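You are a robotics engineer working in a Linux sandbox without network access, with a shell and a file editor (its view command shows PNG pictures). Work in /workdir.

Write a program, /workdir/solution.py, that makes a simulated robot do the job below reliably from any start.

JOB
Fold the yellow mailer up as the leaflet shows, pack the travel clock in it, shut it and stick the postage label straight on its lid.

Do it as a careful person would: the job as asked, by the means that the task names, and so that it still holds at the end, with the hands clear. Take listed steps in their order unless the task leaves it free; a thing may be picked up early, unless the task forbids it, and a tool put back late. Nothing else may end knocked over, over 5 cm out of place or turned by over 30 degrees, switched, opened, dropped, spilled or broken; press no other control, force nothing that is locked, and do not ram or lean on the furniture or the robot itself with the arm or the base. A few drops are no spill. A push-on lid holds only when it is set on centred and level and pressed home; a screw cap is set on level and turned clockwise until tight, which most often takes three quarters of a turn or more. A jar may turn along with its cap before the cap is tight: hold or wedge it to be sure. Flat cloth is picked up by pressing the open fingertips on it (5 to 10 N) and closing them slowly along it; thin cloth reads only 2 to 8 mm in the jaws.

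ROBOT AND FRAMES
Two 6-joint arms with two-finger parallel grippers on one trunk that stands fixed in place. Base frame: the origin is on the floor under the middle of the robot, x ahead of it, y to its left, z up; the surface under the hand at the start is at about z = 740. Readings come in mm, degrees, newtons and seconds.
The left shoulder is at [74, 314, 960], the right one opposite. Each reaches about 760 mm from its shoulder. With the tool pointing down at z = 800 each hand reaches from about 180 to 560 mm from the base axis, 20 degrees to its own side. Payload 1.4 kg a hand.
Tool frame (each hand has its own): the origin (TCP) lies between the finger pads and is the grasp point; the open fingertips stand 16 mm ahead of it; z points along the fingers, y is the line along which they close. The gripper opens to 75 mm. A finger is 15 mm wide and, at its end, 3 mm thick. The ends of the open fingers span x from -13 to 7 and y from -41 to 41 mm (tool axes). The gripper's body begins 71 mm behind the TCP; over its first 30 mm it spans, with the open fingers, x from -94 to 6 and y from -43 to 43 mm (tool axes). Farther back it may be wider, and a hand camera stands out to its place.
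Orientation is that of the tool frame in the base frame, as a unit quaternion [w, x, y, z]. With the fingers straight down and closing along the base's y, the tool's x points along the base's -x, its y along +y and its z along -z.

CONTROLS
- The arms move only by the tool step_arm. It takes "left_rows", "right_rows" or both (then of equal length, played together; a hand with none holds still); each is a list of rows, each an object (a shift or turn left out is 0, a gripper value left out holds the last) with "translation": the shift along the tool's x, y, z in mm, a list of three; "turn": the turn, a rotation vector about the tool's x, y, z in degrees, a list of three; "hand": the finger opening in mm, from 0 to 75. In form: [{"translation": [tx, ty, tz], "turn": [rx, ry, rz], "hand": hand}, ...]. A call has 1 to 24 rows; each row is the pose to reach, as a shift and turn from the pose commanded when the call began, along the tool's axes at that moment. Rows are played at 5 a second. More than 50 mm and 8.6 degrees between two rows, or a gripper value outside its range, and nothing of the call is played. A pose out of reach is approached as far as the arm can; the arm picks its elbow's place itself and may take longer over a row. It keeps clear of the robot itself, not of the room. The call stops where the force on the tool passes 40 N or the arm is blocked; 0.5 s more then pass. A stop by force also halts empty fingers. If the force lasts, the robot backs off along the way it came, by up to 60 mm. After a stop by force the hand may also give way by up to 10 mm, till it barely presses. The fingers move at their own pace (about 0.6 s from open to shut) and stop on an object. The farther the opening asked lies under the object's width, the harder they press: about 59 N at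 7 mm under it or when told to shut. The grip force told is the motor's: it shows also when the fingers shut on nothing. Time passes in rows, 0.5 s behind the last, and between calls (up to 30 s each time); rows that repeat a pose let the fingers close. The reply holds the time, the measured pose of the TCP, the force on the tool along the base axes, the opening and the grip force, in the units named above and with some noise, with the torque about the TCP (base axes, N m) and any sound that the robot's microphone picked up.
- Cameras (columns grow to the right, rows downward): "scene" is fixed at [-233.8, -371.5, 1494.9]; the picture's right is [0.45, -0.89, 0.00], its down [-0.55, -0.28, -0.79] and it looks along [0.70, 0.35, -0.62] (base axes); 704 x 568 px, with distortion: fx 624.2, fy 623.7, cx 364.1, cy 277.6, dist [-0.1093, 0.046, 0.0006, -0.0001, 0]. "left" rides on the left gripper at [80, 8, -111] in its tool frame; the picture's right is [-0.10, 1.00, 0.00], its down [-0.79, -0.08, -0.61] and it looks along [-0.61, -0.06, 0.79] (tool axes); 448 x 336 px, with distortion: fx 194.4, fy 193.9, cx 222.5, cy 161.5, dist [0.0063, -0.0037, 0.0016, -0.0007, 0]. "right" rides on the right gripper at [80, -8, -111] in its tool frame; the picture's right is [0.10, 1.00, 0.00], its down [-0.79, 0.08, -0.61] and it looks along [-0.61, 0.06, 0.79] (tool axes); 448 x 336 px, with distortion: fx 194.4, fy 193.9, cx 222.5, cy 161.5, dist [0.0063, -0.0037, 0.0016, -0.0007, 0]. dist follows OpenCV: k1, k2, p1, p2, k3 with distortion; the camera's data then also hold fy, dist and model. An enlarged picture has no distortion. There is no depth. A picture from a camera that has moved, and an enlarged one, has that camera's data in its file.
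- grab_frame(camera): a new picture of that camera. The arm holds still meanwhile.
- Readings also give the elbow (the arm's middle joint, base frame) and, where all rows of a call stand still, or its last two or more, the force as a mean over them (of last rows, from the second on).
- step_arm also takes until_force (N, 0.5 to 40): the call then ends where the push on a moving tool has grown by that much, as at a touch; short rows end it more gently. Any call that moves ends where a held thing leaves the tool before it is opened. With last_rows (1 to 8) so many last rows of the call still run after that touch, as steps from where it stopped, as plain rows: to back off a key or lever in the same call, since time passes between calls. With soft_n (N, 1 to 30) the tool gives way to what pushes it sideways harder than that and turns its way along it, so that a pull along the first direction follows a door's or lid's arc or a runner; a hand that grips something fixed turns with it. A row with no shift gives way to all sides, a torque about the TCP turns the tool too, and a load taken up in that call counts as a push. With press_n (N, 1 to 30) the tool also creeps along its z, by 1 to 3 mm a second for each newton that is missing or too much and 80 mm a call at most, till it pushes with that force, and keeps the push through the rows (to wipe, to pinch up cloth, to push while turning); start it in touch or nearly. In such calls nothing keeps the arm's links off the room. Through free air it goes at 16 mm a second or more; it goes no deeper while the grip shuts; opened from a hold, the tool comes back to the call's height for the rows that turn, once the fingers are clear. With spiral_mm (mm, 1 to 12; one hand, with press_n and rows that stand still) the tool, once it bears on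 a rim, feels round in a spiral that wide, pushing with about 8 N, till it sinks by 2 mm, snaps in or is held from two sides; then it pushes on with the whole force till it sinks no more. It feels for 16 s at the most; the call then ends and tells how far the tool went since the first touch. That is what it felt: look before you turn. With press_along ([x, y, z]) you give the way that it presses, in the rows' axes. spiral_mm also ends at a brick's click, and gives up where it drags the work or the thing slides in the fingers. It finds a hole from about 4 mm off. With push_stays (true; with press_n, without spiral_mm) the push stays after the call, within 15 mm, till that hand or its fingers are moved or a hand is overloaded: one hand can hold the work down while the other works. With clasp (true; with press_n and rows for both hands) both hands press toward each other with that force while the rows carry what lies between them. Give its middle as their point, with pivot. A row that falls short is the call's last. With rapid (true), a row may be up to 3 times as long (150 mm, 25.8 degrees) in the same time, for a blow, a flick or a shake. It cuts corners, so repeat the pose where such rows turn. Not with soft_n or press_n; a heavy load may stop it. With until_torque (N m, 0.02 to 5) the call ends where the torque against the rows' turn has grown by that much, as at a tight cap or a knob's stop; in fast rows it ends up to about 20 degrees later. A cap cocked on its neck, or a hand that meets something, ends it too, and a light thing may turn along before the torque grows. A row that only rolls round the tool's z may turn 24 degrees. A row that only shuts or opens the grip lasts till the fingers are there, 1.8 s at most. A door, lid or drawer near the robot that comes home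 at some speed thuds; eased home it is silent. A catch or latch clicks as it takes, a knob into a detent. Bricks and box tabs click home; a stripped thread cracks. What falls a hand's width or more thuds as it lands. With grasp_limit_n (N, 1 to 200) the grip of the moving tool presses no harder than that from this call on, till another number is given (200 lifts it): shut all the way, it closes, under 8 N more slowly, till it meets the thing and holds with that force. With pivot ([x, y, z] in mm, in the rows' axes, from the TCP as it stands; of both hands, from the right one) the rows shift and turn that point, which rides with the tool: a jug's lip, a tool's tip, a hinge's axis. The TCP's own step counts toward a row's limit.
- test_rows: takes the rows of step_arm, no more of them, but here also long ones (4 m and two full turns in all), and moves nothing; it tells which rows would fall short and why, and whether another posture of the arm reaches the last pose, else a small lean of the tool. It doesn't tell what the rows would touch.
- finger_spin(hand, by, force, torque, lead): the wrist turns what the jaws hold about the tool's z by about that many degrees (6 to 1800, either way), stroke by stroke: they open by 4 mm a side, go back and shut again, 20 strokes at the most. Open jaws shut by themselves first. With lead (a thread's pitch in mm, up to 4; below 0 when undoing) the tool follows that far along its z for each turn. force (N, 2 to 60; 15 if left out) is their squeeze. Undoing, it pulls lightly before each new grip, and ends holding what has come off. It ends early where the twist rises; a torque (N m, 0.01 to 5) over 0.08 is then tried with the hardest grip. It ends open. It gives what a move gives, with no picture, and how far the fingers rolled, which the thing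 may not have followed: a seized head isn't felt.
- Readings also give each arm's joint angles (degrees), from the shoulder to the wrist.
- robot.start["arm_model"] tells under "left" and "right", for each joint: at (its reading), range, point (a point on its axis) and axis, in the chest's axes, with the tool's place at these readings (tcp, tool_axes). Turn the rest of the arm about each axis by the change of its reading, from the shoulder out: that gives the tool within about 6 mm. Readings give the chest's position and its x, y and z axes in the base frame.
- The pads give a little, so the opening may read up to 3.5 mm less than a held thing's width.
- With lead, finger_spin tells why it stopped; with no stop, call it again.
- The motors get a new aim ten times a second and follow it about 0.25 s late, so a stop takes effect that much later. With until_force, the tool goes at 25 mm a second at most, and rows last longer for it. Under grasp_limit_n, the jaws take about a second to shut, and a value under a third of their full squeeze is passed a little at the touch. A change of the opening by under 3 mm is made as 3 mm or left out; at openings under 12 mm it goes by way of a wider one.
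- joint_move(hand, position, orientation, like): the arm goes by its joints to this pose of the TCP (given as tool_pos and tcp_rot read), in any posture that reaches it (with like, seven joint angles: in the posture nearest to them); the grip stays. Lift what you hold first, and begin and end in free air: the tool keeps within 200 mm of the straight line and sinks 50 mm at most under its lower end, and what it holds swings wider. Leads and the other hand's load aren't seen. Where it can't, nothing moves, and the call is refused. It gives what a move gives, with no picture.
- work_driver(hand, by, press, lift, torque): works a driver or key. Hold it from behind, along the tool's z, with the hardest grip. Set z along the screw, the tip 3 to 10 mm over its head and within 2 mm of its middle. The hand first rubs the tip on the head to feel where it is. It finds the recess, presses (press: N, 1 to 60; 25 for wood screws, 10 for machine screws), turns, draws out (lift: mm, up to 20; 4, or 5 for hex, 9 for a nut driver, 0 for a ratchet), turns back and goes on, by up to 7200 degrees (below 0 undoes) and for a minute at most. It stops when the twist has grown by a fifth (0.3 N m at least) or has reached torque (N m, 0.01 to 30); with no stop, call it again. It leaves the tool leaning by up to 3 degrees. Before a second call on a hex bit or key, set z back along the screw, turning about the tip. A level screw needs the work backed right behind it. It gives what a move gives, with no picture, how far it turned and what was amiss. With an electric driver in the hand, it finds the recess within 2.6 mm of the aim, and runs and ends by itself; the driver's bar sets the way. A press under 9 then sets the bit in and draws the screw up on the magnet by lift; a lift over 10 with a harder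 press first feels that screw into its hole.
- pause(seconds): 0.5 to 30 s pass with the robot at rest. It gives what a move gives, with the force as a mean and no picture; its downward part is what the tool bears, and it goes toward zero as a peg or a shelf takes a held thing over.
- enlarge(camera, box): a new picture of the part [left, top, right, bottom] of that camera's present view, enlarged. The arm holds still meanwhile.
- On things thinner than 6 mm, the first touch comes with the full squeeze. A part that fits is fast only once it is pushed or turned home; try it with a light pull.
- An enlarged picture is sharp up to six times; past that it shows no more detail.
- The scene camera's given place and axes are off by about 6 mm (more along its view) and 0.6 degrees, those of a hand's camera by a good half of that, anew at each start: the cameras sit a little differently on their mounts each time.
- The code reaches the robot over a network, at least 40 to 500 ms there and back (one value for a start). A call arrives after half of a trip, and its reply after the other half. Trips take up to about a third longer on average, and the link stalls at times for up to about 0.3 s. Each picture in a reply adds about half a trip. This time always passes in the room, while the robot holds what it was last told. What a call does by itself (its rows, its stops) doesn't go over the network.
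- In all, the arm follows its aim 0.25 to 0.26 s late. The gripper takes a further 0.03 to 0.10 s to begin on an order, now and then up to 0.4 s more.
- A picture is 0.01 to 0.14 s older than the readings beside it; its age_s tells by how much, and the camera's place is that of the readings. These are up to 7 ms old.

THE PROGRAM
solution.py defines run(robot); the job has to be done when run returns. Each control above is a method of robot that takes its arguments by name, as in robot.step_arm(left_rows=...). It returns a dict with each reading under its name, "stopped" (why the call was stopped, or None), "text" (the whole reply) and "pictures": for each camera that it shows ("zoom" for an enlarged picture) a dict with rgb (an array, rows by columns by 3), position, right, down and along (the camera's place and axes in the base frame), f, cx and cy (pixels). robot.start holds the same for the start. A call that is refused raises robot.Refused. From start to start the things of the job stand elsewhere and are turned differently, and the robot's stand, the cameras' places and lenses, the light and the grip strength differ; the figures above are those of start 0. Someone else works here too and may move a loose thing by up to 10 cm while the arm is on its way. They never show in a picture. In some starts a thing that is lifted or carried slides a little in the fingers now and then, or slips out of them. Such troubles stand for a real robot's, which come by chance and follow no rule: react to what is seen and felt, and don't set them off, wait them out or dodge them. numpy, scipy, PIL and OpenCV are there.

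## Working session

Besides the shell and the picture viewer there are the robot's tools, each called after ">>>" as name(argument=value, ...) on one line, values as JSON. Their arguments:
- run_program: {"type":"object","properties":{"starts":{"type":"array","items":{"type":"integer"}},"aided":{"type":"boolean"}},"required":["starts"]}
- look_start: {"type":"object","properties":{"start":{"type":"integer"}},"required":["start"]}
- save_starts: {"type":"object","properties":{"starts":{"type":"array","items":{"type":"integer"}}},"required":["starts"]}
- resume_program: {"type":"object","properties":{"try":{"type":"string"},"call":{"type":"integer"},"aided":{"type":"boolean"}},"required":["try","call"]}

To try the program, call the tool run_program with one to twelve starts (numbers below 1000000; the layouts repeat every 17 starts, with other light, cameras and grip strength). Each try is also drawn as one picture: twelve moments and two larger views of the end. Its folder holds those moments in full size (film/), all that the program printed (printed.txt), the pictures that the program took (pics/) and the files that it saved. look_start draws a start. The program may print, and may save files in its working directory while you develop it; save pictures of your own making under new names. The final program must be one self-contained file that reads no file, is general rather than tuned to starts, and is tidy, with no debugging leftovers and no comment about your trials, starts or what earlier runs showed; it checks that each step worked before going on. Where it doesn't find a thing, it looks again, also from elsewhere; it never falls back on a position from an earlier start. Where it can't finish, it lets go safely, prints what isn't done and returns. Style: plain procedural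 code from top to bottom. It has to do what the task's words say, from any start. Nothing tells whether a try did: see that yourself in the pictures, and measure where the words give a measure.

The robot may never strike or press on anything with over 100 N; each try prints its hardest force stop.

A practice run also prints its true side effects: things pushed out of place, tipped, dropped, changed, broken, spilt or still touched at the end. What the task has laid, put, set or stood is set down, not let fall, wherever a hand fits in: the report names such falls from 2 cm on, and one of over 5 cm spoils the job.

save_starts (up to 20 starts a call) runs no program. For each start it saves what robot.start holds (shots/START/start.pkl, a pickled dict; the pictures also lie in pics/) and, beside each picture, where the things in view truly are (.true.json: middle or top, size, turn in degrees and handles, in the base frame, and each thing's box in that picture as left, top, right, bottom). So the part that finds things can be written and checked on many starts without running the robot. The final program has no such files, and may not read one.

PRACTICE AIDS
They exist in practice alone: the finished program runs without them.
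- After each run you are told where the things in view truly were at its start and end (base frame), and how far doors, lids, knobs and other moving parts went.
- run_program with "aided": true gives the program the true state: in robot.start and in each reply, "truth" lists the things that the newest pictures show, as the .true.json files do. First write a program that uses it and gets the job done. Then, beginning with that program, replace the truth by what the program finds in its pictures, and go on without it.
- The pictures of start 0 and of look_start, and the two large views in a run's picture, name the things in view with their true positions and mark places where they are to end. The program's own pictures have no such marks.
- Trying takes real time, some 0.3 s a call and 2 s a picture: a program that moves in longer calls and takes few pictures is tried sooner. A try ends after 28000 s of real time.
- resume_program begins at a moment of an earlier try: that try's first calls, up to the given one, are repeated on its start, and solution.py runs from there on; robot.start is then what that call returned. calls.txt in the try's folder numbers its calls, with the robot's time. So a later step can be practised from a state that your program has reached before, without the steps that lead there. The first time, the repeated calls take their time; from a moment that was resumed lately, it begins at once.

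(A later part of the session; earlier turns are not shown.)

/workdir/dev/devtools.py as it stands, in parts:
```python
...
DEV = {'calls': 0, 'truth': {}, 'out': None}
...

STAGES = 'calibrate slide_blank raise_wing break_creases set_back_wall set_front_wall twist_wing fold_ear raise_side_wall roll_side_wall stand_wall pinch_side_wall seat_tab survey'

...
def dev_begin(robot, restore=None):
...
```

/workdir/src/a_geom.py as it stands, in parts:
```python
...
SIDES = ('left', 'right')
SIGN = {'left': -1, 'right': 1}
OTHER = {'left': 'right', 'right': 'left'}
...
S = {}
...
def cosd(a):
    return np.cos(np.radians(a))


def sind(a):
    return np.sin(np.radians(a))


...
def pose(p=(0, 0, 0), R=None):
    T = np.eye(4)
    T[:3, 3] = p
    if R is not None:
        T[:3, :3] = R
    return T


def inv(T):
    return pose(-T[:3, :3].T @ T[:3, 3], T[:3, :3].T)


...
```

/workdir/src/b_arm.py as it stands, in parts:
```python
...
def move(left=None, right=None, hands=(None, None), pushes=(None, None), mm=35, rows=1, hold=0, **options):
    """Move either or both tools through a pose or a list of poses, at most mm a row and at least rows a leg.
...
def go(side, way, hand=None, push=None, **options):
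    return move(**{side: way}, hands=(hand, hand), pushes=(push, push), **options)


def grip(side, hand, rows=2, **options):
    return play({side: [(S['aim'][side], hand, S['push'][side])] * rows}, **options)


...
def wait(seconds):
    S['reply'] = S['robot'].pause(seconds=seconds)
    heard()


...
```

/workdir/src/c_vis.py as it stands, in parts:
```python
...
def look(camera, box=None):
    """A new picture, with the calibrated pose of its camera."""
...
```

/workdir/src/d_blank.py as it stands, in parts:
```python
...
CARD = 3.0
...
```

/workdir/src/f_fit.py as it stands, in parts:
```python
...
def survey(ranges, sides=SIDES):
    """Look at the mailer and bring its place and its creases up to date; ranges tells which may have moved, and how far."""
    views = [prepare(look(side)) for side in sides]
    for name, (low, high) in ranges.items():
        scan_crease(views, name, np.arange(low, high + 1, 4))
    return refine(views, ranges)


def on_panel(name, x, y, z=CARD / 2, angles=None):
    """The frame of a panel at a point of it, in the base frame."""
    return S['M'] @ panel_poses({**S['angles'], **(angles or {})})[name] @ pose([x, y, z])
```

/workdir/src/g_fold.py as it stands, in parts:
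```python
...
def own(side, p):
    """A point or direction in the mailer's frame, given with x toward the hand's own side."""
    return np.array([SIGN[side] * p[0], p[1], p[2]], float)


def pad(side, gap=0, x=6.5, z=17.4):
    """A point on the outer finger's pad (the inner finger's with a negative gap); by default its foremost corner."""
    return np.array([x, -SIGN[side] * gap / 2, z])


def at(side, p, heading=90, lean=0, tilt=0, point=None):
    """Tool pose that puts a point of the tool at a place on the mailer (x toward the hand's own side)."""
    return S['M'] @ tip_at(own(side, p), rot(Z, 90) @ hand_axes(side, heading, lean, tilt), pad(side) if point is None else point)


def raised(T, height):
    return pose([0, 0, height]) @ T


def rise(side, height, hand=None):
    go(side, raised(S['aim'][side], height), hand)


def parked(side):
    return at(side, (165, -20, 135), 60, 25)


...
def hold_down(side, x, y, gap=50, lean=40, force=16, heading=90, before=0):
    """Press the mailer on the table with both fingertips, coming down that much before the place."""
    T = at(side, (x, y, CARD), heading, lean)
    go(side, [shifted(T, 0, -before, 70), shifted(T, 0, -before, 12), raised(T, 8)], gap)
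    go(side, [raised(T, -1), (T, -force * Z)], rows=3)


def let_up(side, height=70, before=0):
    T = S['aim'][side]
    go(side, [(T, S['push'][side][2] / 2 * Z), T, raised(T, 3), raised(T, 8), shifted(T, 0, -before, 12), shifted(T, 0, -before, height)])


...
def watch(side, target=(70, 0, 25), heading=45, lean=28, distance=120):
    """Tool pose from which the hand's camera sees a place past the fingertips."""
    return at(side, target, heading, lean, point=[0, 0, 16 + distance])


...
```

```bash
cd /workdir && cat > src/h_shut.py <<'E'


# ---------------------------------------------------------------- shutting

def local(name, x, y, z=CARD / 2, **angles):
    """The frame of a panel at a point of it, in the mailer's frame."""
    return inv(S['M']) @ on_panel(name, x, y, z, angles)


def fold_wing(side):
    """Turn a wing of the upright lid forward in the grip, then push it far inward with the outer finger."""
    def stance(a, r=17, gap=0):
        T = local(name, SIGN[side] * (76.6 + r), 155, 0 if gap else CARD / 2, **{name: a})
        return at(side, own(side, T[:3, 3]), max(90 - a, -5), 50, 0, pad(side, gap, -2))

    def sweep(a, load=1):
        return stance(a, np.interp(a, [85, 140], [24, 29]), 30), own(side, load * np.array([-3.6, np.interp(a, [90, 140], [0, 1.6]), 0])), 30
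    name = side + ' wing'
    now = S['angles'][name]
    go(side, [raised(stance(now, 70), 15), stance(now)], 36)
    grip(side, 0)
    go(side, [(stance(a), own(side, [0, -a / 200, 0])) for a in np.linspace(now, 85, 7)[1:]])
    go(side, sweep(80, .3), rows=4)
    go(side, [sweep(a) for a in (95, 110, 125, 140)], rows=3)
    wait(7)
    go(side, [sweep(120, .5), sweep(95, 0), sweep(70, 0), (stance(80, 65), None, 30)], rows=2)
    S['angles'][name] = 82


def bend_tuck(side):
    """Take the tuck flap from above and bend it forward."""
    def stance(a, lid):
        T = local('tuck', 0, 199 + 18, lid=lid, tuck=a)
        return at(side, own(side, T[:3, 3]), 90, 32, 90 - S['angles']['back'] - lid - a), -min(a / 10, 3) * Z
    lid = S['angles']['lid']
    go(side, [raised(stance(0, lid)[0], 50), stance(0, lid)], 40)
    grip(side, 0)
    go(side, [stance(a, lid - a / 6) for a in np.linspace(0, 84, 8)[1:]])
    wait(5)
    go(side, [stance(65, lid - 7), (stance(45, lid)[0], None)])
    grip(side, 30)
    go(side, S['aim'][side] @ pose(-50 * Z))
    S['angles']['tuck'] = 45


def shut_lid(side):
    """Slip the open fingers over the lid's edge, which folds the tuck flap under, and carry it down behind the front wall."""
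    def stance(lid, tuck, r, gap, push):
        T = local('tuck', 0, 199 + r, 0, lid=lid, tuck=tuck)
        return at(side, own(side, T[:3, 3]), 90, 32, np.interp(lid, [5, 75], [8, -48]), pad(side, -gap)), -push * Z, gap

    def pressing(lid, tilt, gap, push):
        T = local('lid', 0, 181, 0, lid=lid)
        return at(side, own(side, T[:3, 3]), 90, 32, tilt, pad(side, gap)), -push * Z, gap
    lid, tuck = S['angles']['lid'], S['angles']['tuck']
    first = stance(lid, tuck - 10, 36, 40, 0)
    go(side, [raised(first[0], 25), first], 40)
    go(side, [stance(lid, tuck + 5, 33, 40, 1.5), stance(lid, 75, 30, 40, 3.5), stance(lid, 100, 29, 37, 4.5)], rows=3)
    look(OTHER[side])
    go(side, stance(lid + 3, 122, 29, 27, 4), rows=4)
    look(OTHER[side])
    for angles in ((20, 35), (50, 62), (75,)):
        go(side, [stance(a, 122, 29, 27, np.interp(a, [20, 60], [4, 2.5])) for a in angles], mm=7)
        look(OTHER[side])
    go(side, [pressing(78, -25, 45, 2), pressing(84, -5, 50, 3)], rows=3)
    look(OTHER[side])
    go(side, [pressing(90, 10, 50, 4), pressing(90, 10, 50, 12)], rows=3)
    look(OTHER[side])
    go(side, pressing(90, 10, 50, 0), rows=3)
    rise(side, 80)
    S['angles'].update(lid=90, tuck=90)
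E
sed -i "s/seat_tab survey'/seat_tab survey fold_wing bend_tuck shut_lid pack_clock'/" dev/devtools.py
cat > dev/x.py <<'E'
def both(r={}):
    move(watch('left'),watch('right'),hands=(75,75))
    survey(r)
def run(robot):
    dev_begin(robot,('060_start8','246'))
    DEV['strict']=1; DEV['step']=2
    DEV['point']={'right':pad('right',0),'left':pad('left',0)}
    S['angles'].update({'left wing':0,'tuck':0})
    for side in SIDES:
        move(parked('left'),parked('right'),hands=(30,30))
        hold_down(OTHER[side],45,-13,20,30,20,82,8)
        fold_wing(side)
        go(side,parked(side))
        let_up(OTHER[side],52,10)
    move(parked('left'),parked('right'))
    go('left',watch('left',(60,0,70),75,45),75)
    survey({},['left'])
    go('right',at('right',(60,20,230),90,32))
    bend_tuck('right')
    survey({'tuck':(20,80)},['left'])
    shut_lid('right')
    look('left')
E
./dry | cut -c1-150; ./mk
```

```text
run:11 hold_down:39 !r:floor=1
run:12 fold_wing:21 !l:lw=-2
run:12 fold_wing:22 !l:lw=-3
run:12 fold_wing:24 !hands=1
run:12 fold_wing:26 !hands=2
run:11 hold_down:38 !l:lw=-9
run:11 hold_down:39 !l:lw=-9 !l:floor=1
run:12 fold_wing:21 !r:rw=-2
run:12 fold_wing:22 !r:rw=-3
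run:12 fold_wing:24 !hands=4
run:12 fold_wing:26 !hands=3
run:14 let_up:44 !l:lw=-9
run:19 bend_tuck:37 !r:T=-0
run:19 bend_tuck:38 !r:T=-3
run:19 bend_tuck:40 !r:T=-0
run:19 bend_tuck:41 !r:T=1
run:21 shut_lid:58 !r:T=-3
run:21 shut_lid:60 !r:L=-2 !r:T=-6
run:21 shut_lid:63 !r:L=-0 !r:T=-7
run:21 shut_lid:63 !r:T=-1
run:21 shut_lid:67 !r:T=-1
run:21 shut_lid:69 !r:T=-1
run:21 shut_lid:70 rise:23 !r:T=-3
seconds 84.6
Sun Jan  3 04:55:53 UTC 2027
```

```bash
cd /workdir && python3 - <<'E'
s=open('src/h_shut.py').read()
i=s.index('def fold_wing'); j=s.index('def bend_tuck')
s=s[:i]+'''def together(way, hand=None, **options):
    """Move both hands along the ways that a function gives for each."""
    return move(*map(way, SIDES), hands=(hand, hand), **options)


def bend_wings():
    """Take both wings of the upright lid by their faces and turn them forward, one after the other."""
    def stance(side, a=None, r=17):
        a = S['angles'][side + ' wing'] if a is None else a
        T = local(side + ' wing', SIGN[side] * (76.6 + r), 160, **{side + ' wing': a})
        return at(side, own(side, T[:3, 3]), 90 - a, 50, 0, pad(side, 0, -2))
    together(lambda side: [raised(stance(side, r=70), 15), stance(side)], 36)
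    together(stance, 0, rows=2)
    for side in SIDES:
        go(side, [stance(side, a) for a in np.linspace(S['angles'][side + ' wing'], 96, 7)[1:]], hold=15)
        go(side, [stance(side, 75), stance(side, 48)])
        S['angles'][side + ' wing'] = 50
    together(stance, 26, rows=2)
    together(lambda side: stance(side, r=58))


def fold_wings():
    """Slip the open fingers over both side edges of the lid, which folds the wings far under."""
    def stance(side, a, r, gap, force):
        T = local(side + ' wing', SIGN[side] * (76.6 + r), 160, -1, **{side + ' wing': a})
        return at(side, own(side, T[:3, 3]), 90, 55, 0, pad(side, -gap, -2)), own(side, -force * X), gap
    together(lambda side: stance(side, 22, 52, 34, 0))
    together(lambda side: [stance(side, *p) for p in ((45, 28, 34, .3), (70, 28, 36, 1.6), (95, 28, 36, 3), (120, 30, 34, 3.3),
                                                      (140, 35, 25, 3))], rows=3)
    wait(7)
    look('left'); look('right')
    together(lambda side: [stance(side, *p) for p in ((120, 30, 36, 1.5), (90, 28, 36, 0), (30, 56, 36, 0))], rows=3)
    S['angles'].update({'left wing': 82, 'right wing': 82})


'''+s[j:]
open('src/h_shut.py','w').write(s)
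s=open('dev/x.py').read()
i=s.index('    for side in SIDES'); j=s.index("    move(parked('left'),parked('right'))\n")
s=s[:i]+"    bend_wings(); fold_wings()\n"+s[j:]
open('dev/x.py','w').write(s)
E
sed -i "s/fold_wing /bend_wings fold_wings /" dev/devtools.py; ./dry | cut -c1-150 | head -14; ./mk
```

```text
run:9 bend_wings:22 together:12 !l:lw=-2 !r:rw=-2
run:9 bend_wings:24 !l:lw=-3
run:9 bend_wings:24 !r:rw=-3
run:9 fold_wings:37 together:12 !l:lw=-3 !r:rw=-4 !l:L=0 !r:L=0
run:9 fold_wings:41 together:12 !l:lw=-3 !r:rw=-4
run:14 bend_tuck:52 !r:T=-0
run:14 bend_tuck:53 !r:T=-3
run:14 bend_tuck:55 !r:T=-0
run:14 bend_tuck:56 !r:T=1
run:16 shut_lid:73 !r:T=-3
run:16 shut_lid:75 !r:L=-2 !r:T=-6
run:16 shut_lid:78 !r:L=-0 !r:T=-7
run:16 shut_lid:78 !r:T=-1
run:16 shut_lid:82 !r:T=-1
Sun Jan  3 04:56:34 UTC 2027
```

>>> resume_program(try="060_start8", call=246, aided=true)

```text
start 8: the program ran to its end; ended at 533 s after 46 calls; force stops 0; side effects: lp mailer right dust is still touched; lp mailer left dust is still touched; picture: runs/061_start8/film.png
truly, at the start (base frame, mm): yellow mailer middle [394.0, 2.0, 741.0], turned -104.0 degrees; travel clock middle [454.0, 381.0, 752.0], turned -168.0 degrees; yellow mailer inside top [398.0, 1.0, 743.0], turned -104.0 degrees; postage label middle [493.0, -245.0, 815.0], turned -107.0 degrees; yellow mailer right inner wall middle [353.0, -159.0, 741.0], turned to 0.0 degrees (shut 90.0, open 0.0); yellow mailer right wall top middle [360.0, -134.0, 741.0], turned to 0.0 degrees (shut 90.0, open 0.0); yellow mailer right front ear middle [296.0, -84.0, 741.0], turned to -0.0 degrees (shut 90.0, open 0.0); yellow mailer right outer wall middle [367.0, -107.0, 741.0], turned to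 -0.0 degrees (shut 90.0, open 0.0); yellow mailer right back ear middle [440.0, -120.0, 741.0], turned to 0.0 degrees (shut 90.0, open 0.0); yellow mailer front wall middle [321.0, 20.0, 741.0], turned to 0.0 degrees (shut 90.0, open 0.0); yellow mailer back wall middle [467.0, -17.0, 741.0], turned to -0.0 degrees (shut 90.0, open 0.0); yellow mailer right lid wing middle [517.0, -126.0, 741.0], turned to 0.0 degrees (shut 90.0, open 0.0); label feeder middle [532.0, -257.0, 777.0], turned -107.0 degrees; yellow mailer lid middle [539.0, -35.0, 741.0], turned to -0.0 degrees (shut 90.0, open 0.0); yellow mailer left front ear middle [348.0, 124.0, 741.0], turned to -0.0 degrees (shut 90.0, open 0.0); yellow mailer left outer wall middle [422.0, 111.0, 741.0], turned to -0.0 degrees (shut 90.0, open 0.0)
truly, at the end (base frame, mm): yellow mailer middle [192.0, 75.0, 731.0], turned -91.0 degrees; travel clock middle [454.0, 381.0, 752.0], turned -168.0 degrees; postage label middle [493.0, -245.0, 815.0], turned -107.0 degrees; yellow mailer lid middle [200.0, 74.0, 835.0], turned to 13.3 degrees (shut 90.0, open 0.0); yellow mailer right lid wing middle [188.0, -16.0, 829.0], turned to 40.9 degrees (shut 90.0, open 0.0); yellow mailer back wall middle [234.0, 74.0, 770.0], turned to 90.7 degrees (shut 90.0, open 0.0); yellow mailer tuck flap middle [161.0, 74.0, 893.0], turned to 6.1 degrees (shut 90.0, open 0.0); yellow mailer left lid wing middle [190.0, 162.0, 829.0], turned to 50.4 degrees (shut 90.0, open 0.0); yellow mailer right wall top middle [176.0, -11.0, 776.0], turned to 94.9 degrees (shut 90.0, open 0.0); yellow mailer right outer wall middle [183.0, -14.0, 754.0], turned to 89.4 degrees (shut 90.0, open 0.0); yellow mailer left wall top middle [179.0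, 160.0, 777.0], turned to 95.0 degrees (shut 90.0, open 0.0); yellow mailer left outer wall middle [186.0, 163.0, 755.0], turned to 89.4 degrees (shut 90.0, open 0.0); yellow mailer front wall middle [136.0, 76.0, 738.0], turned to 89.5 degrees (shut 90.0, open 0.0); label feeder middle [532.0, -257.0, 777.0], turned -107.0 degrees
truly, parts that move: yellow mailer right inner wall turns from 90 (shut) to 0 (open) degrees: 0 at the start, 0 to 102.4 on the way, 84.2 at the end; yellow mailer right wall top turns from 90 (shut) to 0 (open) degrees: 0 at the start, 0 to 95.1 on the way, 94.9 at the end; yellow mailer right front ear turns from 90 (shut) to 0 (open) degrees: -0 at the start, -0 to 89.4 on the way, 89.4 at the end; yellow mailer right outer wall turns from 90 (shut) to 0 (open) degrees: -0 at the start, -0 to 89.6 on the way, 89.4 at the end; yellow mailer right back ear turns from 90 (shut) to 0 (open) degrees: 0 at the start, 0 to 0 on the way, 0 at the end; yellow mailer front wall turns from 90 (shut) to 0 (open) degrees: 0 at the start, 0 to 89.5 on the way, 89.5 at the end; yellow mailer back wall turns from 90 (shut) to 0 (open) degrees: -0 at the start, -0 to 91.4 on the way, 90.7 at the end; yellow mailer right lid wing turns from 90 (shut) to 0 (open) degrees: 0 at the start, 0 to 93.2 on the way, 40.9 at the end
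```

```bash
cd /workdir && ./nt | cut -c1-170; ./show - all 0-999 4 380
```

```text
runs/061_start8
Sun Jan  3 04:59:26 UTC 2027
#247 t455 L(-102 48 105) e(-3 -1 2) f(2 1 -2) o36.0 R(94 49 106) e(-5 1 2) f(1 0 0) o36.0  M 359 57 741 y-91 t0 | B=89 L=4 lo=89 lt=90 li=89 lfe=89 lw=-6 ro=90 rt=76 ri=1
#248 t456 L(-102 48 105) e(-3 -2 2) f(2 1 -1) o2.3 R(94 50 105) e(-5 1 2) f(1 0 1) o2.0  M 356 56 744 y-89 t2 | lw=-1 rw=4 
#249 t461 L(-76 29 104) e(-2 2 2) f(1 1 -1) o2.3  M 360 58 744 y-91 t3 | lw=97 rw=2 
#250 t464  |  
#251 t467 L(-95 37 103) e(-4 4 1) f(1 0 0) o2.0  M 360 58 745 y-92 t4 | lw=50 
#252 t471 R(76 31 106) e(2 4 4) f(0 0 -1) o2.0  M 360 60 744 y-94 t2 | rw=93 
#253 t475  |  
#254 t477 R(90 36 106) e(-2 4 3) f(0 -1 0) o2.0  M 360 59 744 y-93 t3 | rw=45 
#255 t478 L(-93 30 100) e(-2 -2 -2) f(1 1 0) o26.1 R(86 33 105) e(-5 1 3) f(1 0 0) o26.1  M 359 59 741 y-93 t0 |  
#256 t478 L(-119 -2 98) e(-2 -3 -2) f(2 2 -1) o26.1 R(112 3 102) e(-5 2 2) f(2 -2 2) o26.1  | F=89 
== bend_wings 256 
#257 t481 L(-133 48 101) e(-2 -1 -1) f(1 0 0) o34.2 R(127 52 102) e(-3 3 1) f(1 0 1) o34.2  |  
#258 t484 L(-48 34 105) e(8 -3 4) f(1 1 0) o25.2 R(41 38 111) e(-16 1 10) f(1 0 0) o25.2  M 329 42 741 y-93 t0 | L=7 lw=54 
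#259 t492  |  
#262 t494 L(-132 41 100) e(-1 -1 0) f(1 0 0) o36.0 R(129 43 102) e(-2 1 1) f(0 0 0) o36.0  M 326 42 741 y-95 t0 | rfe=89 
== fold_wings 262 
#263 t496 L(-167 -23 136) e(-2 -3 1) f(1 1 -2) o36.0 R(161 -18 137) e(-4 2 2) f(0 0 0) o36.0  |  
#264 t498 L(-147 -27 148) e(-1 -4 -1) f(1 1 -1) o75.1  |  
  fit 0.16/225 d(18.0 -1.1 -3.7) F=90/ B=87/90 L=7/7 T=0/0 lo=91/89 lt=77/90 li=102/89 lfe=90/ lbe=90/ lw=82/54 ro=93/90 rt=77/76 ri=102/102 rfe=90/89 rbe=90/ rw=82/47
== survey 265 0.16
#266 t499 L(-163 -37 148) e(-1 -4 -1) f(1 1 0) o75.1 R(57 20 230) e(-3 0 0) f(0 0 0) o36.0  |  
#267 t501 R(-4 45 166) e(-4 0 0) f(1 0 1) o40.0  |  
#268 t502 R(-4 44 165) e(-4 -1 -1) f(1 0 1) o0.0  |  
#269 t505 R(-4 65 207) e(-4 11 55) f(-2 0 -10) o0.0  M 328 49 744 y-95 t3 | L=10 
#270 t511  |  
#271 t512 R(-6 38 170) e(-6 5 10) f(2 -2 0) o0.0  M 323 49 741 y-96 t0 | L=14 
#272 t514 R(-10 40 183) e(-10 7 23) f(-1 2 -3) o29.9  M 319 53 741 y-96 t0 | T=2 
#273 t514 R(24 1 190) e(-3 0 2) f(1 -1 1) o29.9  M 280 37 741 y-102 t0 | L=7 
== bend_tuck right 273 
  fit 0.02/226 d(12.1 10.7 1.8) F=91/89 B=87/91 L=7/7 T=72/1 lo=91/89 lt=77/90 li=102/89 lfe=90/ lbe=90/ lw=82/54 ro=93/90 rt=77/76 ri=102/102 rfe=90/ rbe=90/ rw=82/47
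== survey 274 0.022123893805309734
#275 t517 L(-176 -42 148) e(-1 -4 -1) f(1 1 0) o75.1 R(-2 36 163) e(-2 2 0) f(0 0 0) o40.0  |  
#276 t520 R(7 29 122) e(7 -7 -19) f(1 0 1) o37.1  |  
#278 t521 R(6 24 115) e(6 -7 -15) f(0 0 0) o27.0  |  
#280 t523 R(9 -9 100) e(9 -9 -12) f(0 0 -1) o27.0  M 270 38 742 y-99 t0 | L=9 
#282 t526 R(-19 -22 97) e(-19 0 17) f(0 3 -6) o26.7  M 270 48 741 y-97 t0 | B=91 L=29 T=11 rt=89 ri=90 rw=42 
#284 t527 R(-32 -11 109) e(-32 14 47) f(2 0 -7) o26.4  M 275 57 742 y-101 t0 | L=34 T=20 lt=96 li=83 lw=51 rt=95 ri=84 
#286 t529 R(9 -58 51) e(9 -7 -10) f(0 0 0) o49.6  M 192 75 731 y-91 t17 | L=13 T=6 
#288 t531 R(33 -65 26) e(33 -14 -33) f(0 0 -1) o49.6  |  
#290 t532 R(0 -51 56) e(0 1 -4) f(0 1 1) o49.6  M 192 75 731 y-91 t18 |  
#291 t533 R(-2 -49 142) e(-2 2 2) f(0 0 -1) o49.6  |  
== shut_lid right 291 
```

View /workdir/pics/m.png

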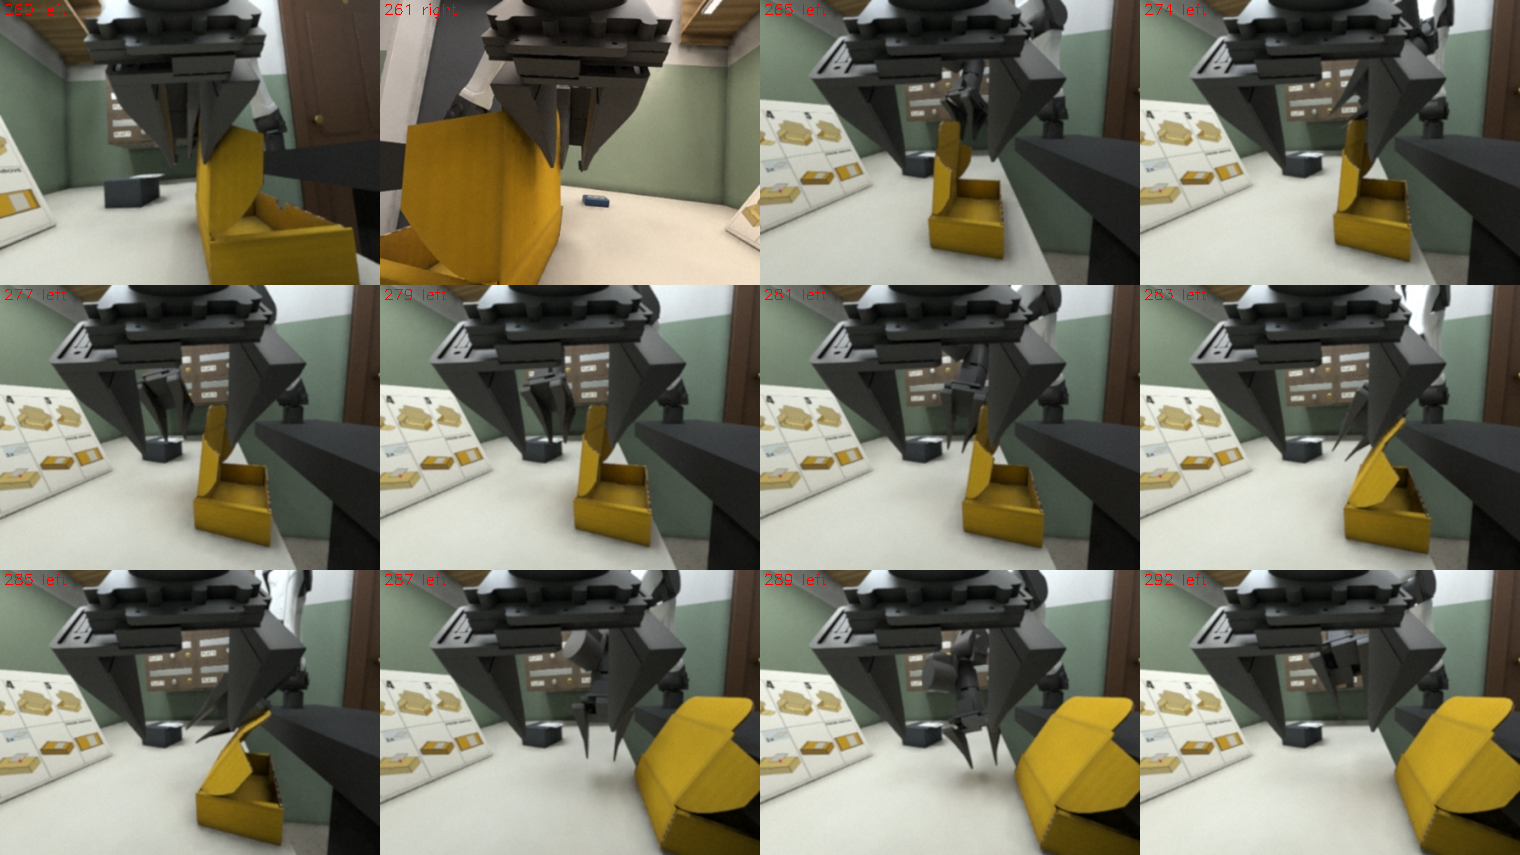

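```bash
cd /workdir && python3 - <<'E'
s=open('src/h_shut.py').read()
i=s.index('def together'); j=s.index('def bend_tuck')
s=s[:i]+'''def fold_wing(side):
    """While the other hand holds the upright lid, turn a wing forward in the grip, then fold it far under between the fingers."""
    def on_wing(a, r, z):
        return own(side, local(name, SIGN[side] * (76.6 + r), 160, z, **{name: a})[:3, 3])

    def handle(a, r=17):
        return at(side, on_wing(a, r, CARD / 2), 90 - a, 50, 0, pad(side, 0, -2))

    def fork(*stops):
        ways = {side: [(at(side, on_wing(a, r, -1), 90, 55, 0, pad(side, -gap, -2)), own(side, -force * X), gap) for a, r, gap, force in stops],
                other: [(hold, own(side, (force, 0, -3))) for *_, force in stops]}
        move(**ways, rows=3)
    name, other = side + ' wing', OTHER[side]
    now = S['angles'][name]
    hold = at(other, own(other, local('tuck', SIGN[other] * 52, 215)[:3, 3]), 90, 58)
    move(**{side: [raised(handle(now, 70), 15), handle(now)], other: [hold @ pose(-50 * Z), hold]}, hands=(36, 36))
    move(**{side: handle(now), other: hold}, hands=(0, 0), rows=2)
    go(side, [handle(a) for a in np.linspace(now, 100, 7)[1:]], hold=15)
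    go(side, [handle(78), handle(54)])
    grip(side, 26)
    go(side, handle(54, 58))
    fork((22, 52, 34, 0))
    fork((48, 28, 34, .4), (70, 28, 36, 1.6), (95, 28, 36, 3), (120, 30, 34, 3.3), (140, 35, 25, 3))
    wait(7)
    fork((120, 30, 36, 1.5), (90, 28, 36, 0), (30, 56, 36, 0))
    go(other, [(hold, None, 0), (hold, None, 30), hold @ pose(-50 * Z)], rows=3)
    S['angles'][name] = 82


'''+s[j:]
open('src/h_shut.py','w').write(s)
s=open('dev/x.py').read()
s=s.replace("    bend_wings(); fold_wings()\n","    for side in SIDES:\n        fold_wing(side); both({side+' wing':(40,90)})\n").replace("    survey(r)\n","    assert (survey(r) or 1)>.7\n")
s=s.replace("    survey({'tuck':(20,80)},['left'])\n","    go('right',parked('right')); both({'tuck':(20,80)})\n    move(watch('left',(60,0,70),75,45),at('right',(100,0,200),90,32))\n").replace("    survey({},['left'])\n","")
open('dev/x.py','w').write(s)
E
sed -i "s/bend_wings fold_wings /fold_wing /" dev/devtools.py; ./dry | cut -c1-150 | head -24; ./mk
```

```text
run:10 fold_wing:26 !l:lw=-2 !r:T=-2
run:10 fold_wing:27 !l:lw=-3
run:10 fold_wing:31 fork:21 !r:T=-2
run:10 fold_wing:32 fork:21 !r:T=-2 !l:L=0 !l:lw=1
run:10 fold_wing:34 fork:21 !r:T=-2
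run:10 fold_wing:35 !r:T=-2
run:10 fold_wing:26 !l:T=-2 !r:rw=-2
run:10 fold_wing:27 !r:rw=-3
run:10 fold_wing:31 fork:21 !l:T=-2
run:10 fold_wing:32 fork:21 !l:T=-2 !r:L=0 !r:rw=1
run:10 fold_wing:34 fork:21 !l:T=-2
run:10 fold_wing:35 !l:T=-2
run:14 bend_tuck:46 !r:T=-0
run:14 bend_tuck:47 !r:T=-3
run:14 bend_tuck:49 !r:T=-0
run:14 bend_tuck:50 !r:T=1
run:17 shut_lid:67 !r:T=-3
run:17 shut_lid:69 !r:L=-2 !r:T=-6
run:17 shut_lid:72 !r:L=-0 !r:T=-7
run:17 shut_lid:72 !r:T=-1
run:17 shut_lid:76 !r:T=-1
run:17 shut_lid:78 !r:T=-1
run:17 shut_lid:79 rise:23 !r:T=-3
seconds 99.8
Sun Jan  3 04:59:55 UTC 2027
```

>>> resume_program(try="060_start8", call=246, aided=true)

```text
start 8: the program crashed; ended at 491 s after 16 calls; force stops 0; side effects: none; picture: runs/062_start8/film.png
truly, at the start (base frame, mm): yellow mailer middle [394.0, 2.0, 741.0], turned -104.0 degrees; travel clock middle [454.0, 381.0, 752.0], turned -168.0 degrees; yellow mailer inside top [398.0, 1.0, 743.0], turned -104.0 degrees; postage label middle [493.0, -245.0, 815.0], turned -107.0 degrees; yellow mailer right inner wall middle [353.0, -159.0, 741.0], turned to 0.0 degrees (shut 90.0, open 0.0); yellow mailer right wall top middle [360.0, -134.0, 741.0], turned to 0.0 degrees (shut 90.0, open 0.0); yellow mailer right front ear middle [296.0, -84.0, 741.0], turned to -0.0 degrees (shut 90.0, open 0.0); yellow mailer right outer wall middle [367.0, -107.0, 741.0], turned to -0.0 degrees (shut 90.0, open 0.0); yellow mailer right back ear middle [440.0, -120.0, 741.0], turned to 0.0 degrees (shut 90.0, open 0.0); yellow mailer front wall middle [321.0, 20.0, 741.0], turned to 0.0 degrees (shut 90.0, open 0.0); yellow mailer back wall middle [467.0, -17.0, 741.0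], turned to -0.0 degrees (shut 90.0, open 0.0); yellow mailer right lid wing middle [517.0, -126.0, 741.0], turned to 0.0 degrees (shut 90.0, open 0.0); label feeder middle [532.0, -257.0, 777.0], turned -107.0 degrees; yellow mailer lid middle [539.0, -35.0, 741.0], turned to -0.0 degrees (shut 90.0, open 0.0); yellow mailer left front ear middle [348.0, 124.0, 741.0], turned to -0.0 degrees (shut 90.0, open 0.0); yellow mailer left outer wall middle [422.0, 111.0, 741.0], turned to -0.0 degrees (shut 90.0, open 0.0)
truly, at the end (base frame, mm): yellow mailer middle [323.0, 119.0, 741.0], turned -68.0 degrees; travel clock middle [454.0, 381.0, 752.0], turned -168.0 degrees; yellow mailer inside top [327.0, 120.0, 743.0], turned -68.0 degrees; postage label middle [493.0, -245.0, 815.0], turned -107.0 degrees; yellow mailer left lid wing middle [321.0, 203.0, 839.0], turned to 83.5 degrees (shut 90.0, open 0.0); yellow mailer tuck flap middle [359.0, 133.0, 909.0], turned to -0.1 degrees (shut 90.0, open 0.0); yellow mailer lid middle [366.0, 136.0, 839.0], turned to 6.2 degrees (shut 90.0, open 0.0); yellow mailer left wall top middle [292.0, 198.0, 790.0], turned to 90.4 degrees (shut 90.0, open 0.0); yellow mailer left inner wall middle [293.0, 195.0, 766.0], turned to 88.8 degrees (shut 90.0, open 0.0); yellow mailer left outer wall middle [291.0, 201.0, 766.0], turned to 89.4 degrees (shut 90.0, open 0.0); yellow mailer right wall top middle [355.0, 40.0, 790.0], turned to 76.5 degrees (shut 90.0, open 0.0); yellow mailer back wall middle [371.0, 138.0, 766.0], turned to 89.9 degrees (shut 90.0, open 0.0); yellow mailer right lid wing middle [400.0, 48.0, 840.0], turned to 1.3 degrees (shut 90.0, open 0.0); yellow mailer right front ear middle [327.0, 29.0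, 764.0], turned to 89.4 degrees (shut 90.0, open 0.0); yellow mailer front wall middle [275.0, 100.0, 765.0], turned to 89.4 degrees (shut 90.0, open 0.0); yellow mailer right outer wall middle [356.0, 37.0, 766.0], turned to 89.6 degrees (shut 90.0, open 0.0)
truly, parts that move: yellow mailer right inner wall turns from 90 (shut) to 0 (open) degrees: 0 at the start, 0 to 102.4 on the way, 102.4 at the end; yellow mailer right wall top turns from 90 (shut) to 0 (open) degrees: 0 at the start, 0 to 76.5 on the way, 76.5 at the end; yellow mailer right front ear turns from 90 (shut) to 0 (open) degrees: -0 at the start, -0 to 89.4 on the way, 89.4 at the end; yellow mailer right outer wall turns from 90 (shut) to 0 (open) degrees: -0 at the start, -0 to 89.6 on the way, 89.6 at the end; yellow mailer right back ear turns from 90 (shut) to 0 (open) degrees: 0 at the start, 0 to 0 on the way, 0 at the end; yellow mailer front wall turns from 90 (shut) to 0 (open) degrees: 0 at the start, 0 to 89.4 on the way, 89.4 at the end; yellow mailer back wall turns from 90 (shut) to 0 (open) degrees: -0 at the start, -0 to 89.9 on the way, 89.9 at the end; yellow mailer right lid wing turns from 90 (shut) to 0 (open) degrees: 0 at the start, 0 to 1.4 on the way, 1.3 at the end
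Traceback (most recent call last):
  File "solution.py", line 1419, in run
    fold_wing(side); both({side+' wing':(40,90)})
                     ~~~~^^^^^^^^^^^^^^^^^^^^^^^^
  File "solution.py", line 1412, in both
    assert (survey(r) or 1)>.7
           ^^^^^^^^^^^^^^^^^^^
AssertionError
```

```bash
cd /workdir && ./nt | cut -c1-170; ./show - all 0-999 4 340
```

```text
runs/062_start8
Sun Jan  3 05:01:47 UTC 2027
#247 t456 L(-102 48 105) e(-3 -1 1) f(2 1 -1) o36.0 R(49 43 165) e(-3 -2 0) f(1 0 1) o36.0  M 359 57 741 y-91 t0 | F=89 B=89 L=4 lo=89 lt=90 li=89 lw=-6 ro=90 rt=76 ri=10
#248 t457 L(-101 48 105) e(-2 -1 1) f(2 1 -1) o2.0 R(48 46 164) e(-4 0 -1) f(2 -1 1) o2.0  M 352 57 745 y-91 t4 | lw=1 
#249 t462 L(-72 29 104) e(0 1 2) f(0 1 -1) o2.0 R(50 50 164) e(-2 4 -1) f(2 -1 1) o2.0  M 356 55 748 y-91 t7 | L=9 lw=100 
#250 t465  M 357 55 748 y-91 t7 |  
#251 t467 L(-92 33 103) e(-2 2 1) f(1 1 -1) o2.0  M 356 55 747 y-91 t6 | lw=55 
#252 t468 L(-91 33 103) e(-1 1 0) f(1 1 0) o26.1  M 357 55 746 y-91 t5 | L=6 
#253 t469 L(-116 -4 97) e(-3 -2 -3) f(1 1 -1) o26.1  M 357 55 746 y-91 t4 |  
#254 t471 L(-134 48 101) e(-3 -2 0) f(2 0 0) o34.2 R(50 47 163) e(-2 2 -2) f(2 -1 -1) o2.0  M 358 56 745 y-91 t4 |  
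#255 t475 L(-55 37 101) e(1 -1 0) f(3 0 0) o25.2 R(48 45 163) e(-4 0 -1) f(-1 0 -2) o2.0  M 357 56 743 y-90 t2 | lw=142 
#256 t482  |  
#257 t485 L(-98 31 117) e(34 -11 16) f(-10 1 1) o38.0 R(28 49 173) e(-24 4 9) f(11 -2 0) o2.3  M 359 89 757 y-88 t4 | lw=110 
#258 t487 L(-131 38 103) e(0 -4 2) f(1 1 -1) o35.7 R(43 44 164) e(-51 -1 -27) f(33 -7 20) o30.2  M 363 127 744 y-92 t2 | lw=122  stopped in row 5 (left hand): the held th
#259 t488 R(95 46 193) e(1 1 2) f(-1 0 -1) o30.2  |  
== fold_wing left 259 
#260 t491 L(-114 -46 132) e(0 -3 5) f(2 3 -6) o74.8 R(113 -44 125) e(0 -1 -1) f(0 0 1) o74.8  M 323 119 742 y-68 t0 | lw=84 
  fit 0.09/364 d(-22.6 -1.2 7.2) F=91/89 B=91/90 L=10/6 T=1/-0 lo=91/89 lt=77/90 li=102/89 lfe=90/ lbe=90/ lw=53/84 ro=91/90 rt=77/76 ri=102/ rfe=90/89 rbe=90/ rw=3/1
== survey 262 0.09340659340659341
                     ~~~~^^^^^^^^^^^^^^^^^^^^^^^^
  File "solution.py", line 1412, in both
    assert (survey(r) or 1)>.7
           ^^^^^^^^^^^^^^^^^^^
AssertionError
```

```bash
cd /workdir && cat > src/h_shut.py <<'E'


# ---------------------------------------------------------------- shutting

def on_lid(T, lid=None):
    """A tool pose that was laid out for an upright lid, carried to the lid as it stands or to another angle of it."""
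    upright = on_panel('lid', 0, 0, angles={'back': 90, 'lid': 0})
    return on_panel('lid', 0, 0, angles=None if lid is None else {'lid': lid}) @ inv(upright) @ T


def on_wing(a, r, out=0):
    """A point of the upright lid's wing, bent by a, that far from its crease and from its middle plane."""
    return 76.6 + r * cosd(a) + out * sind(a), 51.5 - r * sind(a) + out * cosd(a), 110


def on_tuck(a, r, out=0):
    return 0, 51.5 - r * sind(a) + out * cosd(a), 149 + r * cosd(a) + out * sind(a)


def fold_wing(side):
    """While the other hand holds the upright lid, turn a wing forward in the grip, then fold it far under between the fingers."""
    def handle(a, r=17):
        return on_lid(at(side, on_wing(a, r), 90 - a, 50, 0, pad(side, 0, -2)))

    def fork(*stops):
        move(**{side: [(on_lid(at(side, (x, 51.5 - depth, 110), 90, 55, 0, pad(side, -gap, -2))), own(side, -force * X), gap)
                       for x, depth, gap, force in stops],
                other: [(hold, own(side, (force, 0, -3))) for *_, force in stops]}, rows=3)
    name, other = side + ' wing', OTHER[side]
    now, hold = S['angles'][name], on_lid(at(other, (52, 51.5, 165), 90, 58))
    move(**{side: [raised(handle(now, 70), 15), handle(now)], other: [hold @ pose(-50 * Z), hold]}, hands=(36, 36))
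    move(**{side: handle(now), other: hold}, hands=(0, 0), rows=2)
    go(side, [handle(a) for a in np.linspace(now, 100, 7)[1:]], hold=10)
    go(side, [handle(78), handle(54)])
    grip(side, 26)
    go(side, handle(54, 58))
    fork((126, 18, 34, 0), (97, 19, 34, .4), (88, 25, 36, 1.6), (77, 28, 36, 3), (64, 27, 34, 3.3), (53, 24, 25, 3))
    wait(7)
    fork((58, 53, 60, 0), (125, 53, 60, 0))
    go(other, [(hold, None, 0), (hold, None, 30), hold @ pose(-50 * Z)], rows=3)
    S['angles'][name] = 83


def bend_tuck(side):
    """Take the tuck flap from above and bend it forward."""
    def stance(a, back=0):
        return on_lid(at(side, on_tuck(a, 18), 90, 32, -a), S['angles']['lid'] - back)
    go(side, [raised(stance(0), 50), stance(0)], 40)
    grip(side, 0)
    go(side, [(stance(a, a / 6), -3 * Z) for a in np.linspace(0, 84, 8)[1:]])
    wait(5)
    go(side, [(stance(65, 7), -3 * Z), stance(45)])
    grip(side, 30)
    go(side, S['aim'][side] @ pose(-50 * Z))
    S['angles']['tuck'] = 45


def shut_lid(side):
    """Slip the open fingers over the lid's edge, which folds the tuck flap under, and carry it down behind the front wall."""
    def stance(lid, tuck, r, gap, push):
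        tilt = lid + np.interp(lid, [5, 75], [8, -48])
        return on_lid(at(side, on_tuck(tuck, r, 2), 90, 32, tilt, pad(side, -gap)), lid), -push * Z, gap

    def pressing(lid, tilt, gap, push):
        return on_lid(at(side, (0, 53, 131), 90, 32, lid + tilt, pad(side, gap)), lid), -push * Z, gap
    lid, tuck = S['angles']['lid'], S['angles']['tuck']
    first = stance(lid, tuck - 10, 36, 40, 0)
    go(side, [raised(first[0], 25), first], 40)
    go(side, [stance(lid, tuck + 5, 33, 40, 1.5), stance(lid, 75, 30, 40, 3.5), stance(lid, 100, 29, 37, 4.5)], rows=3)
    look(OTHER[side])
    go(side, stance(lid + 3, 122, 29, 27, 4), rows=4)
    look(OTHER[side])
    for angles in ((20, 35), (50, 62), (75,)):
        go(side, [stance(a, 122, 29, 27, np.interp(a, [20, 60], [4, 2.5])) for a in angles], mm=7)
        look(OTHER[side])
    go(side, [pressing(78, -25, 45, 2), pressing(84, -5, 50, 3)], rows=3)
    look(OTHER[side])
    go(side, [pressing(90, 10, 50, 4), pressing(90, 10, 50, 12)], rows=3)
    look(OTHER[side])
    go(side, pressing(90, 10, 50, 0), rows=3)
    rise(side, 80)
    S['angles'].update(lid=90, tuck=90)
E
./dry | cut -c1-150 | grep -E "slab|hands|short|table|rror"; ./mk
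```

```text
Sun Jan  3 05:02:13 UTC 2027
```

>>> resume_program(try="060_start8", call=246, aided=true)

```text
start 8: the program crashed; ended at 547 s after 42 calls; force stops 0; side effects: none; picture: runs/063_start8/film.png
truly, at the start (base frame, mm): yellow mailer middle [394.0, 2.0, 741.0], turned -104.0 degrees; travel clock middle [454.0, 381.0, 752.0], turned -168.0 degrees; yellow mailer inside top [398.0, 1.0, 743.0], turned -104.0 degrees; postage label middle [493.0, -245.0, 815.0], turned -107.0 degrees; yellow mailer right inner wall middle [353.0, -159.0, 741.0], turned to 0.0 degrees (shut 90.0, open 0.0); yellow mailer right wall top middle [360.0, -134.0, 741.0], turned to 0.0 degrees (shut 90.0, open 0.0); yellow mailer right front ear middle [296.0, -84.0, 741.0], turned to -0.0 degrees (shut 90.0, open 0.0); yellow mailer right outer wall middle [367.0, -107.0, 741.0], turned to -0.0 degrees (shut 90.0, open 0.0); yellow mailer right back ear middle [440.0, -120.0, 741.0], turned to 0.0 degrees (shut 90.0, open 0.0); yellow mailer front wall middle [321.0, 20.0, 741.0], turned to 0.0 degrees (shut 90.0, open 0.0); yellow mailer back wall middle [467.0, -17.0, 741.0], turned to -0.0 degrees (shut 90.0, open 0.0); yellow mailer right lid wing middle [517.0, -126.0, 741.0], turned to 0.0 degrees (shut 90.0, open 0.0); label feeder middle [532.0, -257.0, 777.0], turned -107.0 degrees; yellow mailer lid middle [539.0, -35.0, 741.0], turned to -0.0 degrees (shut 90.0, open 0.0); yellow mailer left front ear middle [348.0, 124.0, 741.0], turned to -0.0 degrees (shut 90.0, open 0.0); yellow mailer left outer wall middle [422.0, 111.0, 741.0], turned to -0.0 degrees (shut 90.0, open 0.0)
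truly, at the end (base frame, mm): yellow mailer middle [507.0, 60.0, 741.0], turned -89.0 degrees; travel clock middle [454.0, 381.0, 752.0], turned -168.0 degrees; yellow mailer inside top [511.0, 60.0, 743.0], turned -89.0 degrees; postage label middle [493.0, -245.0, 815.0], turned -107.0 degrees; yellow mailer left wall top middle [506.0, 145.0, 790.0], turned to 90.3 degrees (shut 90.0, open 0.0); yellow mailer right wall top middle [508.0, -25.0, 790.0], turned to 76.5 degrees (shut 90.0, open 0.0); yellow mailer front wall middle [456.0, 59.0, 765.0], turned to 89.5 degrees (shut 90.0, open 0.0); yellow mailer left lid wing middle [527.0, 140.0, 835.0], turned to 81.8 degrees (shut 90.0, open 0.0); yellow mailer right lid wing middle [529.0, -18.0, 835.0], turned to 85.3 degrees (shut 90.0, open 0.0); yellow mailer left outer wall middle [506.0, 148.0, 766.0], turned to 89.4 degrees (shut 90.0, open 0.0); yellow mailer left inner wall middle [506.0, 141.0, 766.0], turned to 88.8 degrees (shut 90.0, open 0.0); yellow mailer right inner wall middle [508.0, -22.0, 768.0], turned to 102.4 degrees (shut 90.0, open 0.0); yellow mailer right outer wall middle [509.0, -29.0, 766.0], turned to 89.6 degrees (shut 90.0, open 0.0); yellow mailer tuck flap middle [527.0, 60.0, 906.0], turned to 0.9 degrees (shut 90.0, open 0.0); yellow mailer lid middle [545.0, 60.0, 838.0], turned to 13.9 degrees (shut 90.0, open 0.0); yellow mailer back wall middle [558.0, 61.0, 766.0], turned to 91.0 degrees (shut 90.0, open 0.0)
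truly, parts that move: yellow mailer right inner wall turns from 90 (shut) to 0 (open) degrees: 0 at the start, 0 to 102.4 on the way, 102.4 at the end; yellow mailer right wall top turns from 90 (shut) to 0 (open) degrees: 0 at the start, 0 to 76.5 on the way, 76.5 at the end; yellow mailer right front ear turns from 90 (shut) to 0 (open) degrees: -0 at the start, -0 to -0 on the way, -0 at the end; yellow mailer right outer wall turns from 90 (shut) to 0 (open) degrees: -0 at the start, -0 to 89.6 on the way, 89.6 at the end; yellow mailer right back ear turns from 90 (shut) to 0 (open) degrees: 0 at the start, 0 to 0 on the way, 0 at the end; yellow mailer front wall turns from 90 (shut) to 0 (open) degrees: 0 at the start, 0 to 89.5 on the way, 89.5 at the end; yellow mailer back wall turns from 90 (shut) to 0 (open) degrees: -0 at the start, -0 to 91.6 on the way, 91 at the end; yellow mailer right lid wing turns from 90 (shut) to 0 (open) degrees: 0 at the start, 0 to 144.7 on the way, 85.3 at the end
Traceback (most recent call last):
  File "solution.py", line 1426, in run
    go('right',parked('right')); both({'tuck':(20,80)})
                                 ~~~~^^^^^^^^^^^^^^^^^^
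  File "solution.py", line 1414, in both
    assert (survey(r) or 1)>.7
           ^^^^^^^^^^^^^^^^^^^
AssertionError
```

```bash
cd /workdir && ./nt | cut -c1-170; ./show - all 0-999 4 340
```

```text
runs/063_start8
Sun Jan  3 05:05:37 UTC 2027
#247 t456 L(-101 50 106) e(-2 0 3) f(3 1 -2) o36.0 R(48 44 165) e(-4 -1 1) f(1 0 1) o36.0  M 359 57 741 y-91 t0 | F=89 B=89 L=4 lo=89 lt=90 li=89 lw=-6 ro=90 rt=76 ri=102
#248 t457 L(-101 49 105) e(-2 -1 2) f(2 1 -2) o2.0 R(48 45 166) e(-4 0 2) f(1 0 1) o2.0  M 362 56 742 y-90 t0 | lw=0 
#249 t462 L(-73 30 103) e(-1 2 2) f(0 0 0) o2.0 R(48 47 166) e(-4 2 2) f(1 0 1) o2.0  M 367 55 742 y-90 t0 | lw=100 
#250 t464  |  
#251 t466 L(-92 33 103) e(-2 2 1) f(1 1 -1) o2.0  | lw=54 
#252 t467 L(-93 32 100) e(-3 0 -2) f(0 0 1) o26.1  |  
#253 t468 L(-116 -4 96) e(-2 -3 -3) f(1 0 1) o26.1  |  
#254 t473 L(-57 40 103) e(0 2 1) f(4 0 0) o25.5 R(47 46 166) e(-5 0 1) f(-1 0 -2) o2.0  M 366 57 742 y-90 t0 | lw=139 
#255 t481  |  
#256 t483 L(-132 27 101) e(-2 0 0) f(1 1 0) o60.3 R(48 46 165) e(-4 1 1) f(1 0 -2) o2.0  | lw=82 
#257 t485 R(92 46 193) e(-3 2 2) f(1 0 0) o29.9  M 366 57 741 y-90 t0 |  
== fold_wing left 257 
#258 t488 L(-116 -44 129) e(-2 0 2) f(2 1 -3) o75.1 R(112 -44 126) e(-2 0 0) f(0 0 1) o74.5  |  
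  fit 0.98/396 d(0.8 7.4 0.7) F=91/89 B=89/90 L=7/6 T=-0/-1 lo=91/89 lt=77/90 li=102/89 lfe=90/ lbe=90/ lw=76/82 ro=93/90 rt=77/76 ri=102/102 rfe=90/ rbe=90/ rw=4/1
== survey 260 0.9823232323232324
#261 t491 L(-52 40 163) e(0 -1 -2) f(0 0 1) o36.0 R(94 47 105) e(-5 2 2) f(1 0 1) o35.7  |  
#262 t492 L(-52 41 161) e(0 0 -3) f(0 0 2) o2.3 R(94 47 104) e(-5 1 1) f(1 0 1) o2.0  M 370 56 742 y-89 t0 | rw=4 
#263 t497 R(75 29 104) e(2 4 3) f(0 -1 0) o2.0  M 368 57 742 y-90 t0 | L=7 rw=100 
#264 t499  |  
#265 t501 R(89 32 104) e(-1 3 2) f(1 -1 1) o2.0  | rw=54 
#266 t502 R(89 32 103) e(-1 3 2) f(1 -1 1) o26.1  |  
#267 t503 R(110 -3 100) e(-4 1 3) f(1 -1 1) o26.1  |  
#268 t508 L(-51 39 161) e(1 -1 -4) f(2 0 -1) o2.0 R(47 33 107) e(-11 -3 5) f(0 1 1) o25.2  M 368 56 742 y-90 t0 | rw=145 
#269 t516  |  
#270 t518 L(-53 40 160) e(-1 -1 -4) f(0 0 -2) o2.0 R(128 25 101) e(-2 1 0) f(1 0 0) o60.3  M 368 56 741 y-90 t0 | rw=85 
#271 t520 L(-96 39 191) e(-1 1 0) f(1 1 0) o30.2  |  
== fold_wing right 271 
#272 t523 L(-116 -46 126) e(-2 -3 -1) f(1 1 -1) o74.5 R(110 -41 128) e(-3 2 1) f(0 0 0) o75.1  |  
  fit 0.97/362 d(0.4 0.9 -0.0) F=91/89 B=90/90 L=6/6 T=-1/-1 lo=91/89 lt=77/90 li=102/89 lfe=90/ lbe=90/ lw=76/82 ro=93/90 rt=77/76 ri=102/102 rfe=90/ rbe=90/ rw=82/85
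== survey 274 0.9723756906077348
#275 t525 L(-166 -19 136) e(-1 1 1) f(1 1 -1) o74.5 R(162 -16 136) e(-3 4 1) f(1 0 0) o75.1  |  
#276 t526 L(-147 -25 149) e(-2 -2 -1) f(1 1 -1) o74.5  |  
#277 t528 R(58 19 231) e(-2 -1 1) f(0 0 0) o75.1  |  
#278 t529 R(-4 38 168) e(-4 0 2) f(0 0 0) o40.0  |  
#279 t530 R(-4 38 168) e(-4 0 2) f(0 0 0) o2.0  M 369 56 742 y-89 t0 |  
#280 t534 R(-3 41 141) e(-3 -6 -12) f(1 1 -2) o2.0  M 509 59 772 y-88 t35 | B=92 L=33 T=5 
#281 t540  M 510 59 773 y-88 t36 |  
#282 t541 R(-2 31 170) e(-2 5 11) f(0 0 -1) o2.0  M 493 60 776 y-89 t42 | L=14 T=-4 
#283 t542 R(-3 29 168) e(-3 3 8) f(0 1 -1) o30.2  M 496 60 772 y-89 t37 | T=1 
#284 t543 R(25 -7 188) e(-2 0 2) f(1 0 0) o30.2  M 507 60 741 y-89 t0 |  
== bend_tuck right 284 
#285 t545 R(163 -18 137) e(-2 2 2) f(0 0 -1) o30.2  |  
#286 t547 L(-116 -44 127) e(-3 0 1) f(1 1 -2) o74.5 R(110 -44 126) e(-3 0 0) f(1 0 1) o75.1  |  
  fit 0.01/355 d(14.6 8.4 -1.4) F=91/90 B=90/91 L=7/14 T=65/1 lo=91/89 lt=77/90 li=102/89 lfe=90/ lbe=90/ lw=76/82 ro=93/90 rt=77/76 ri=102/102 rfe=90/ rbe=90/ rw=82/85
== survey 288 0.005633802816901409
                                 ~~~~^^^^^^^^^^^^^^^^^^
  File "solution.py", line 1414, in both
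    assert (survey(r) or 1)>.7
           ^^^^^^^^^^^^^^^^^^^
AssertionError
```

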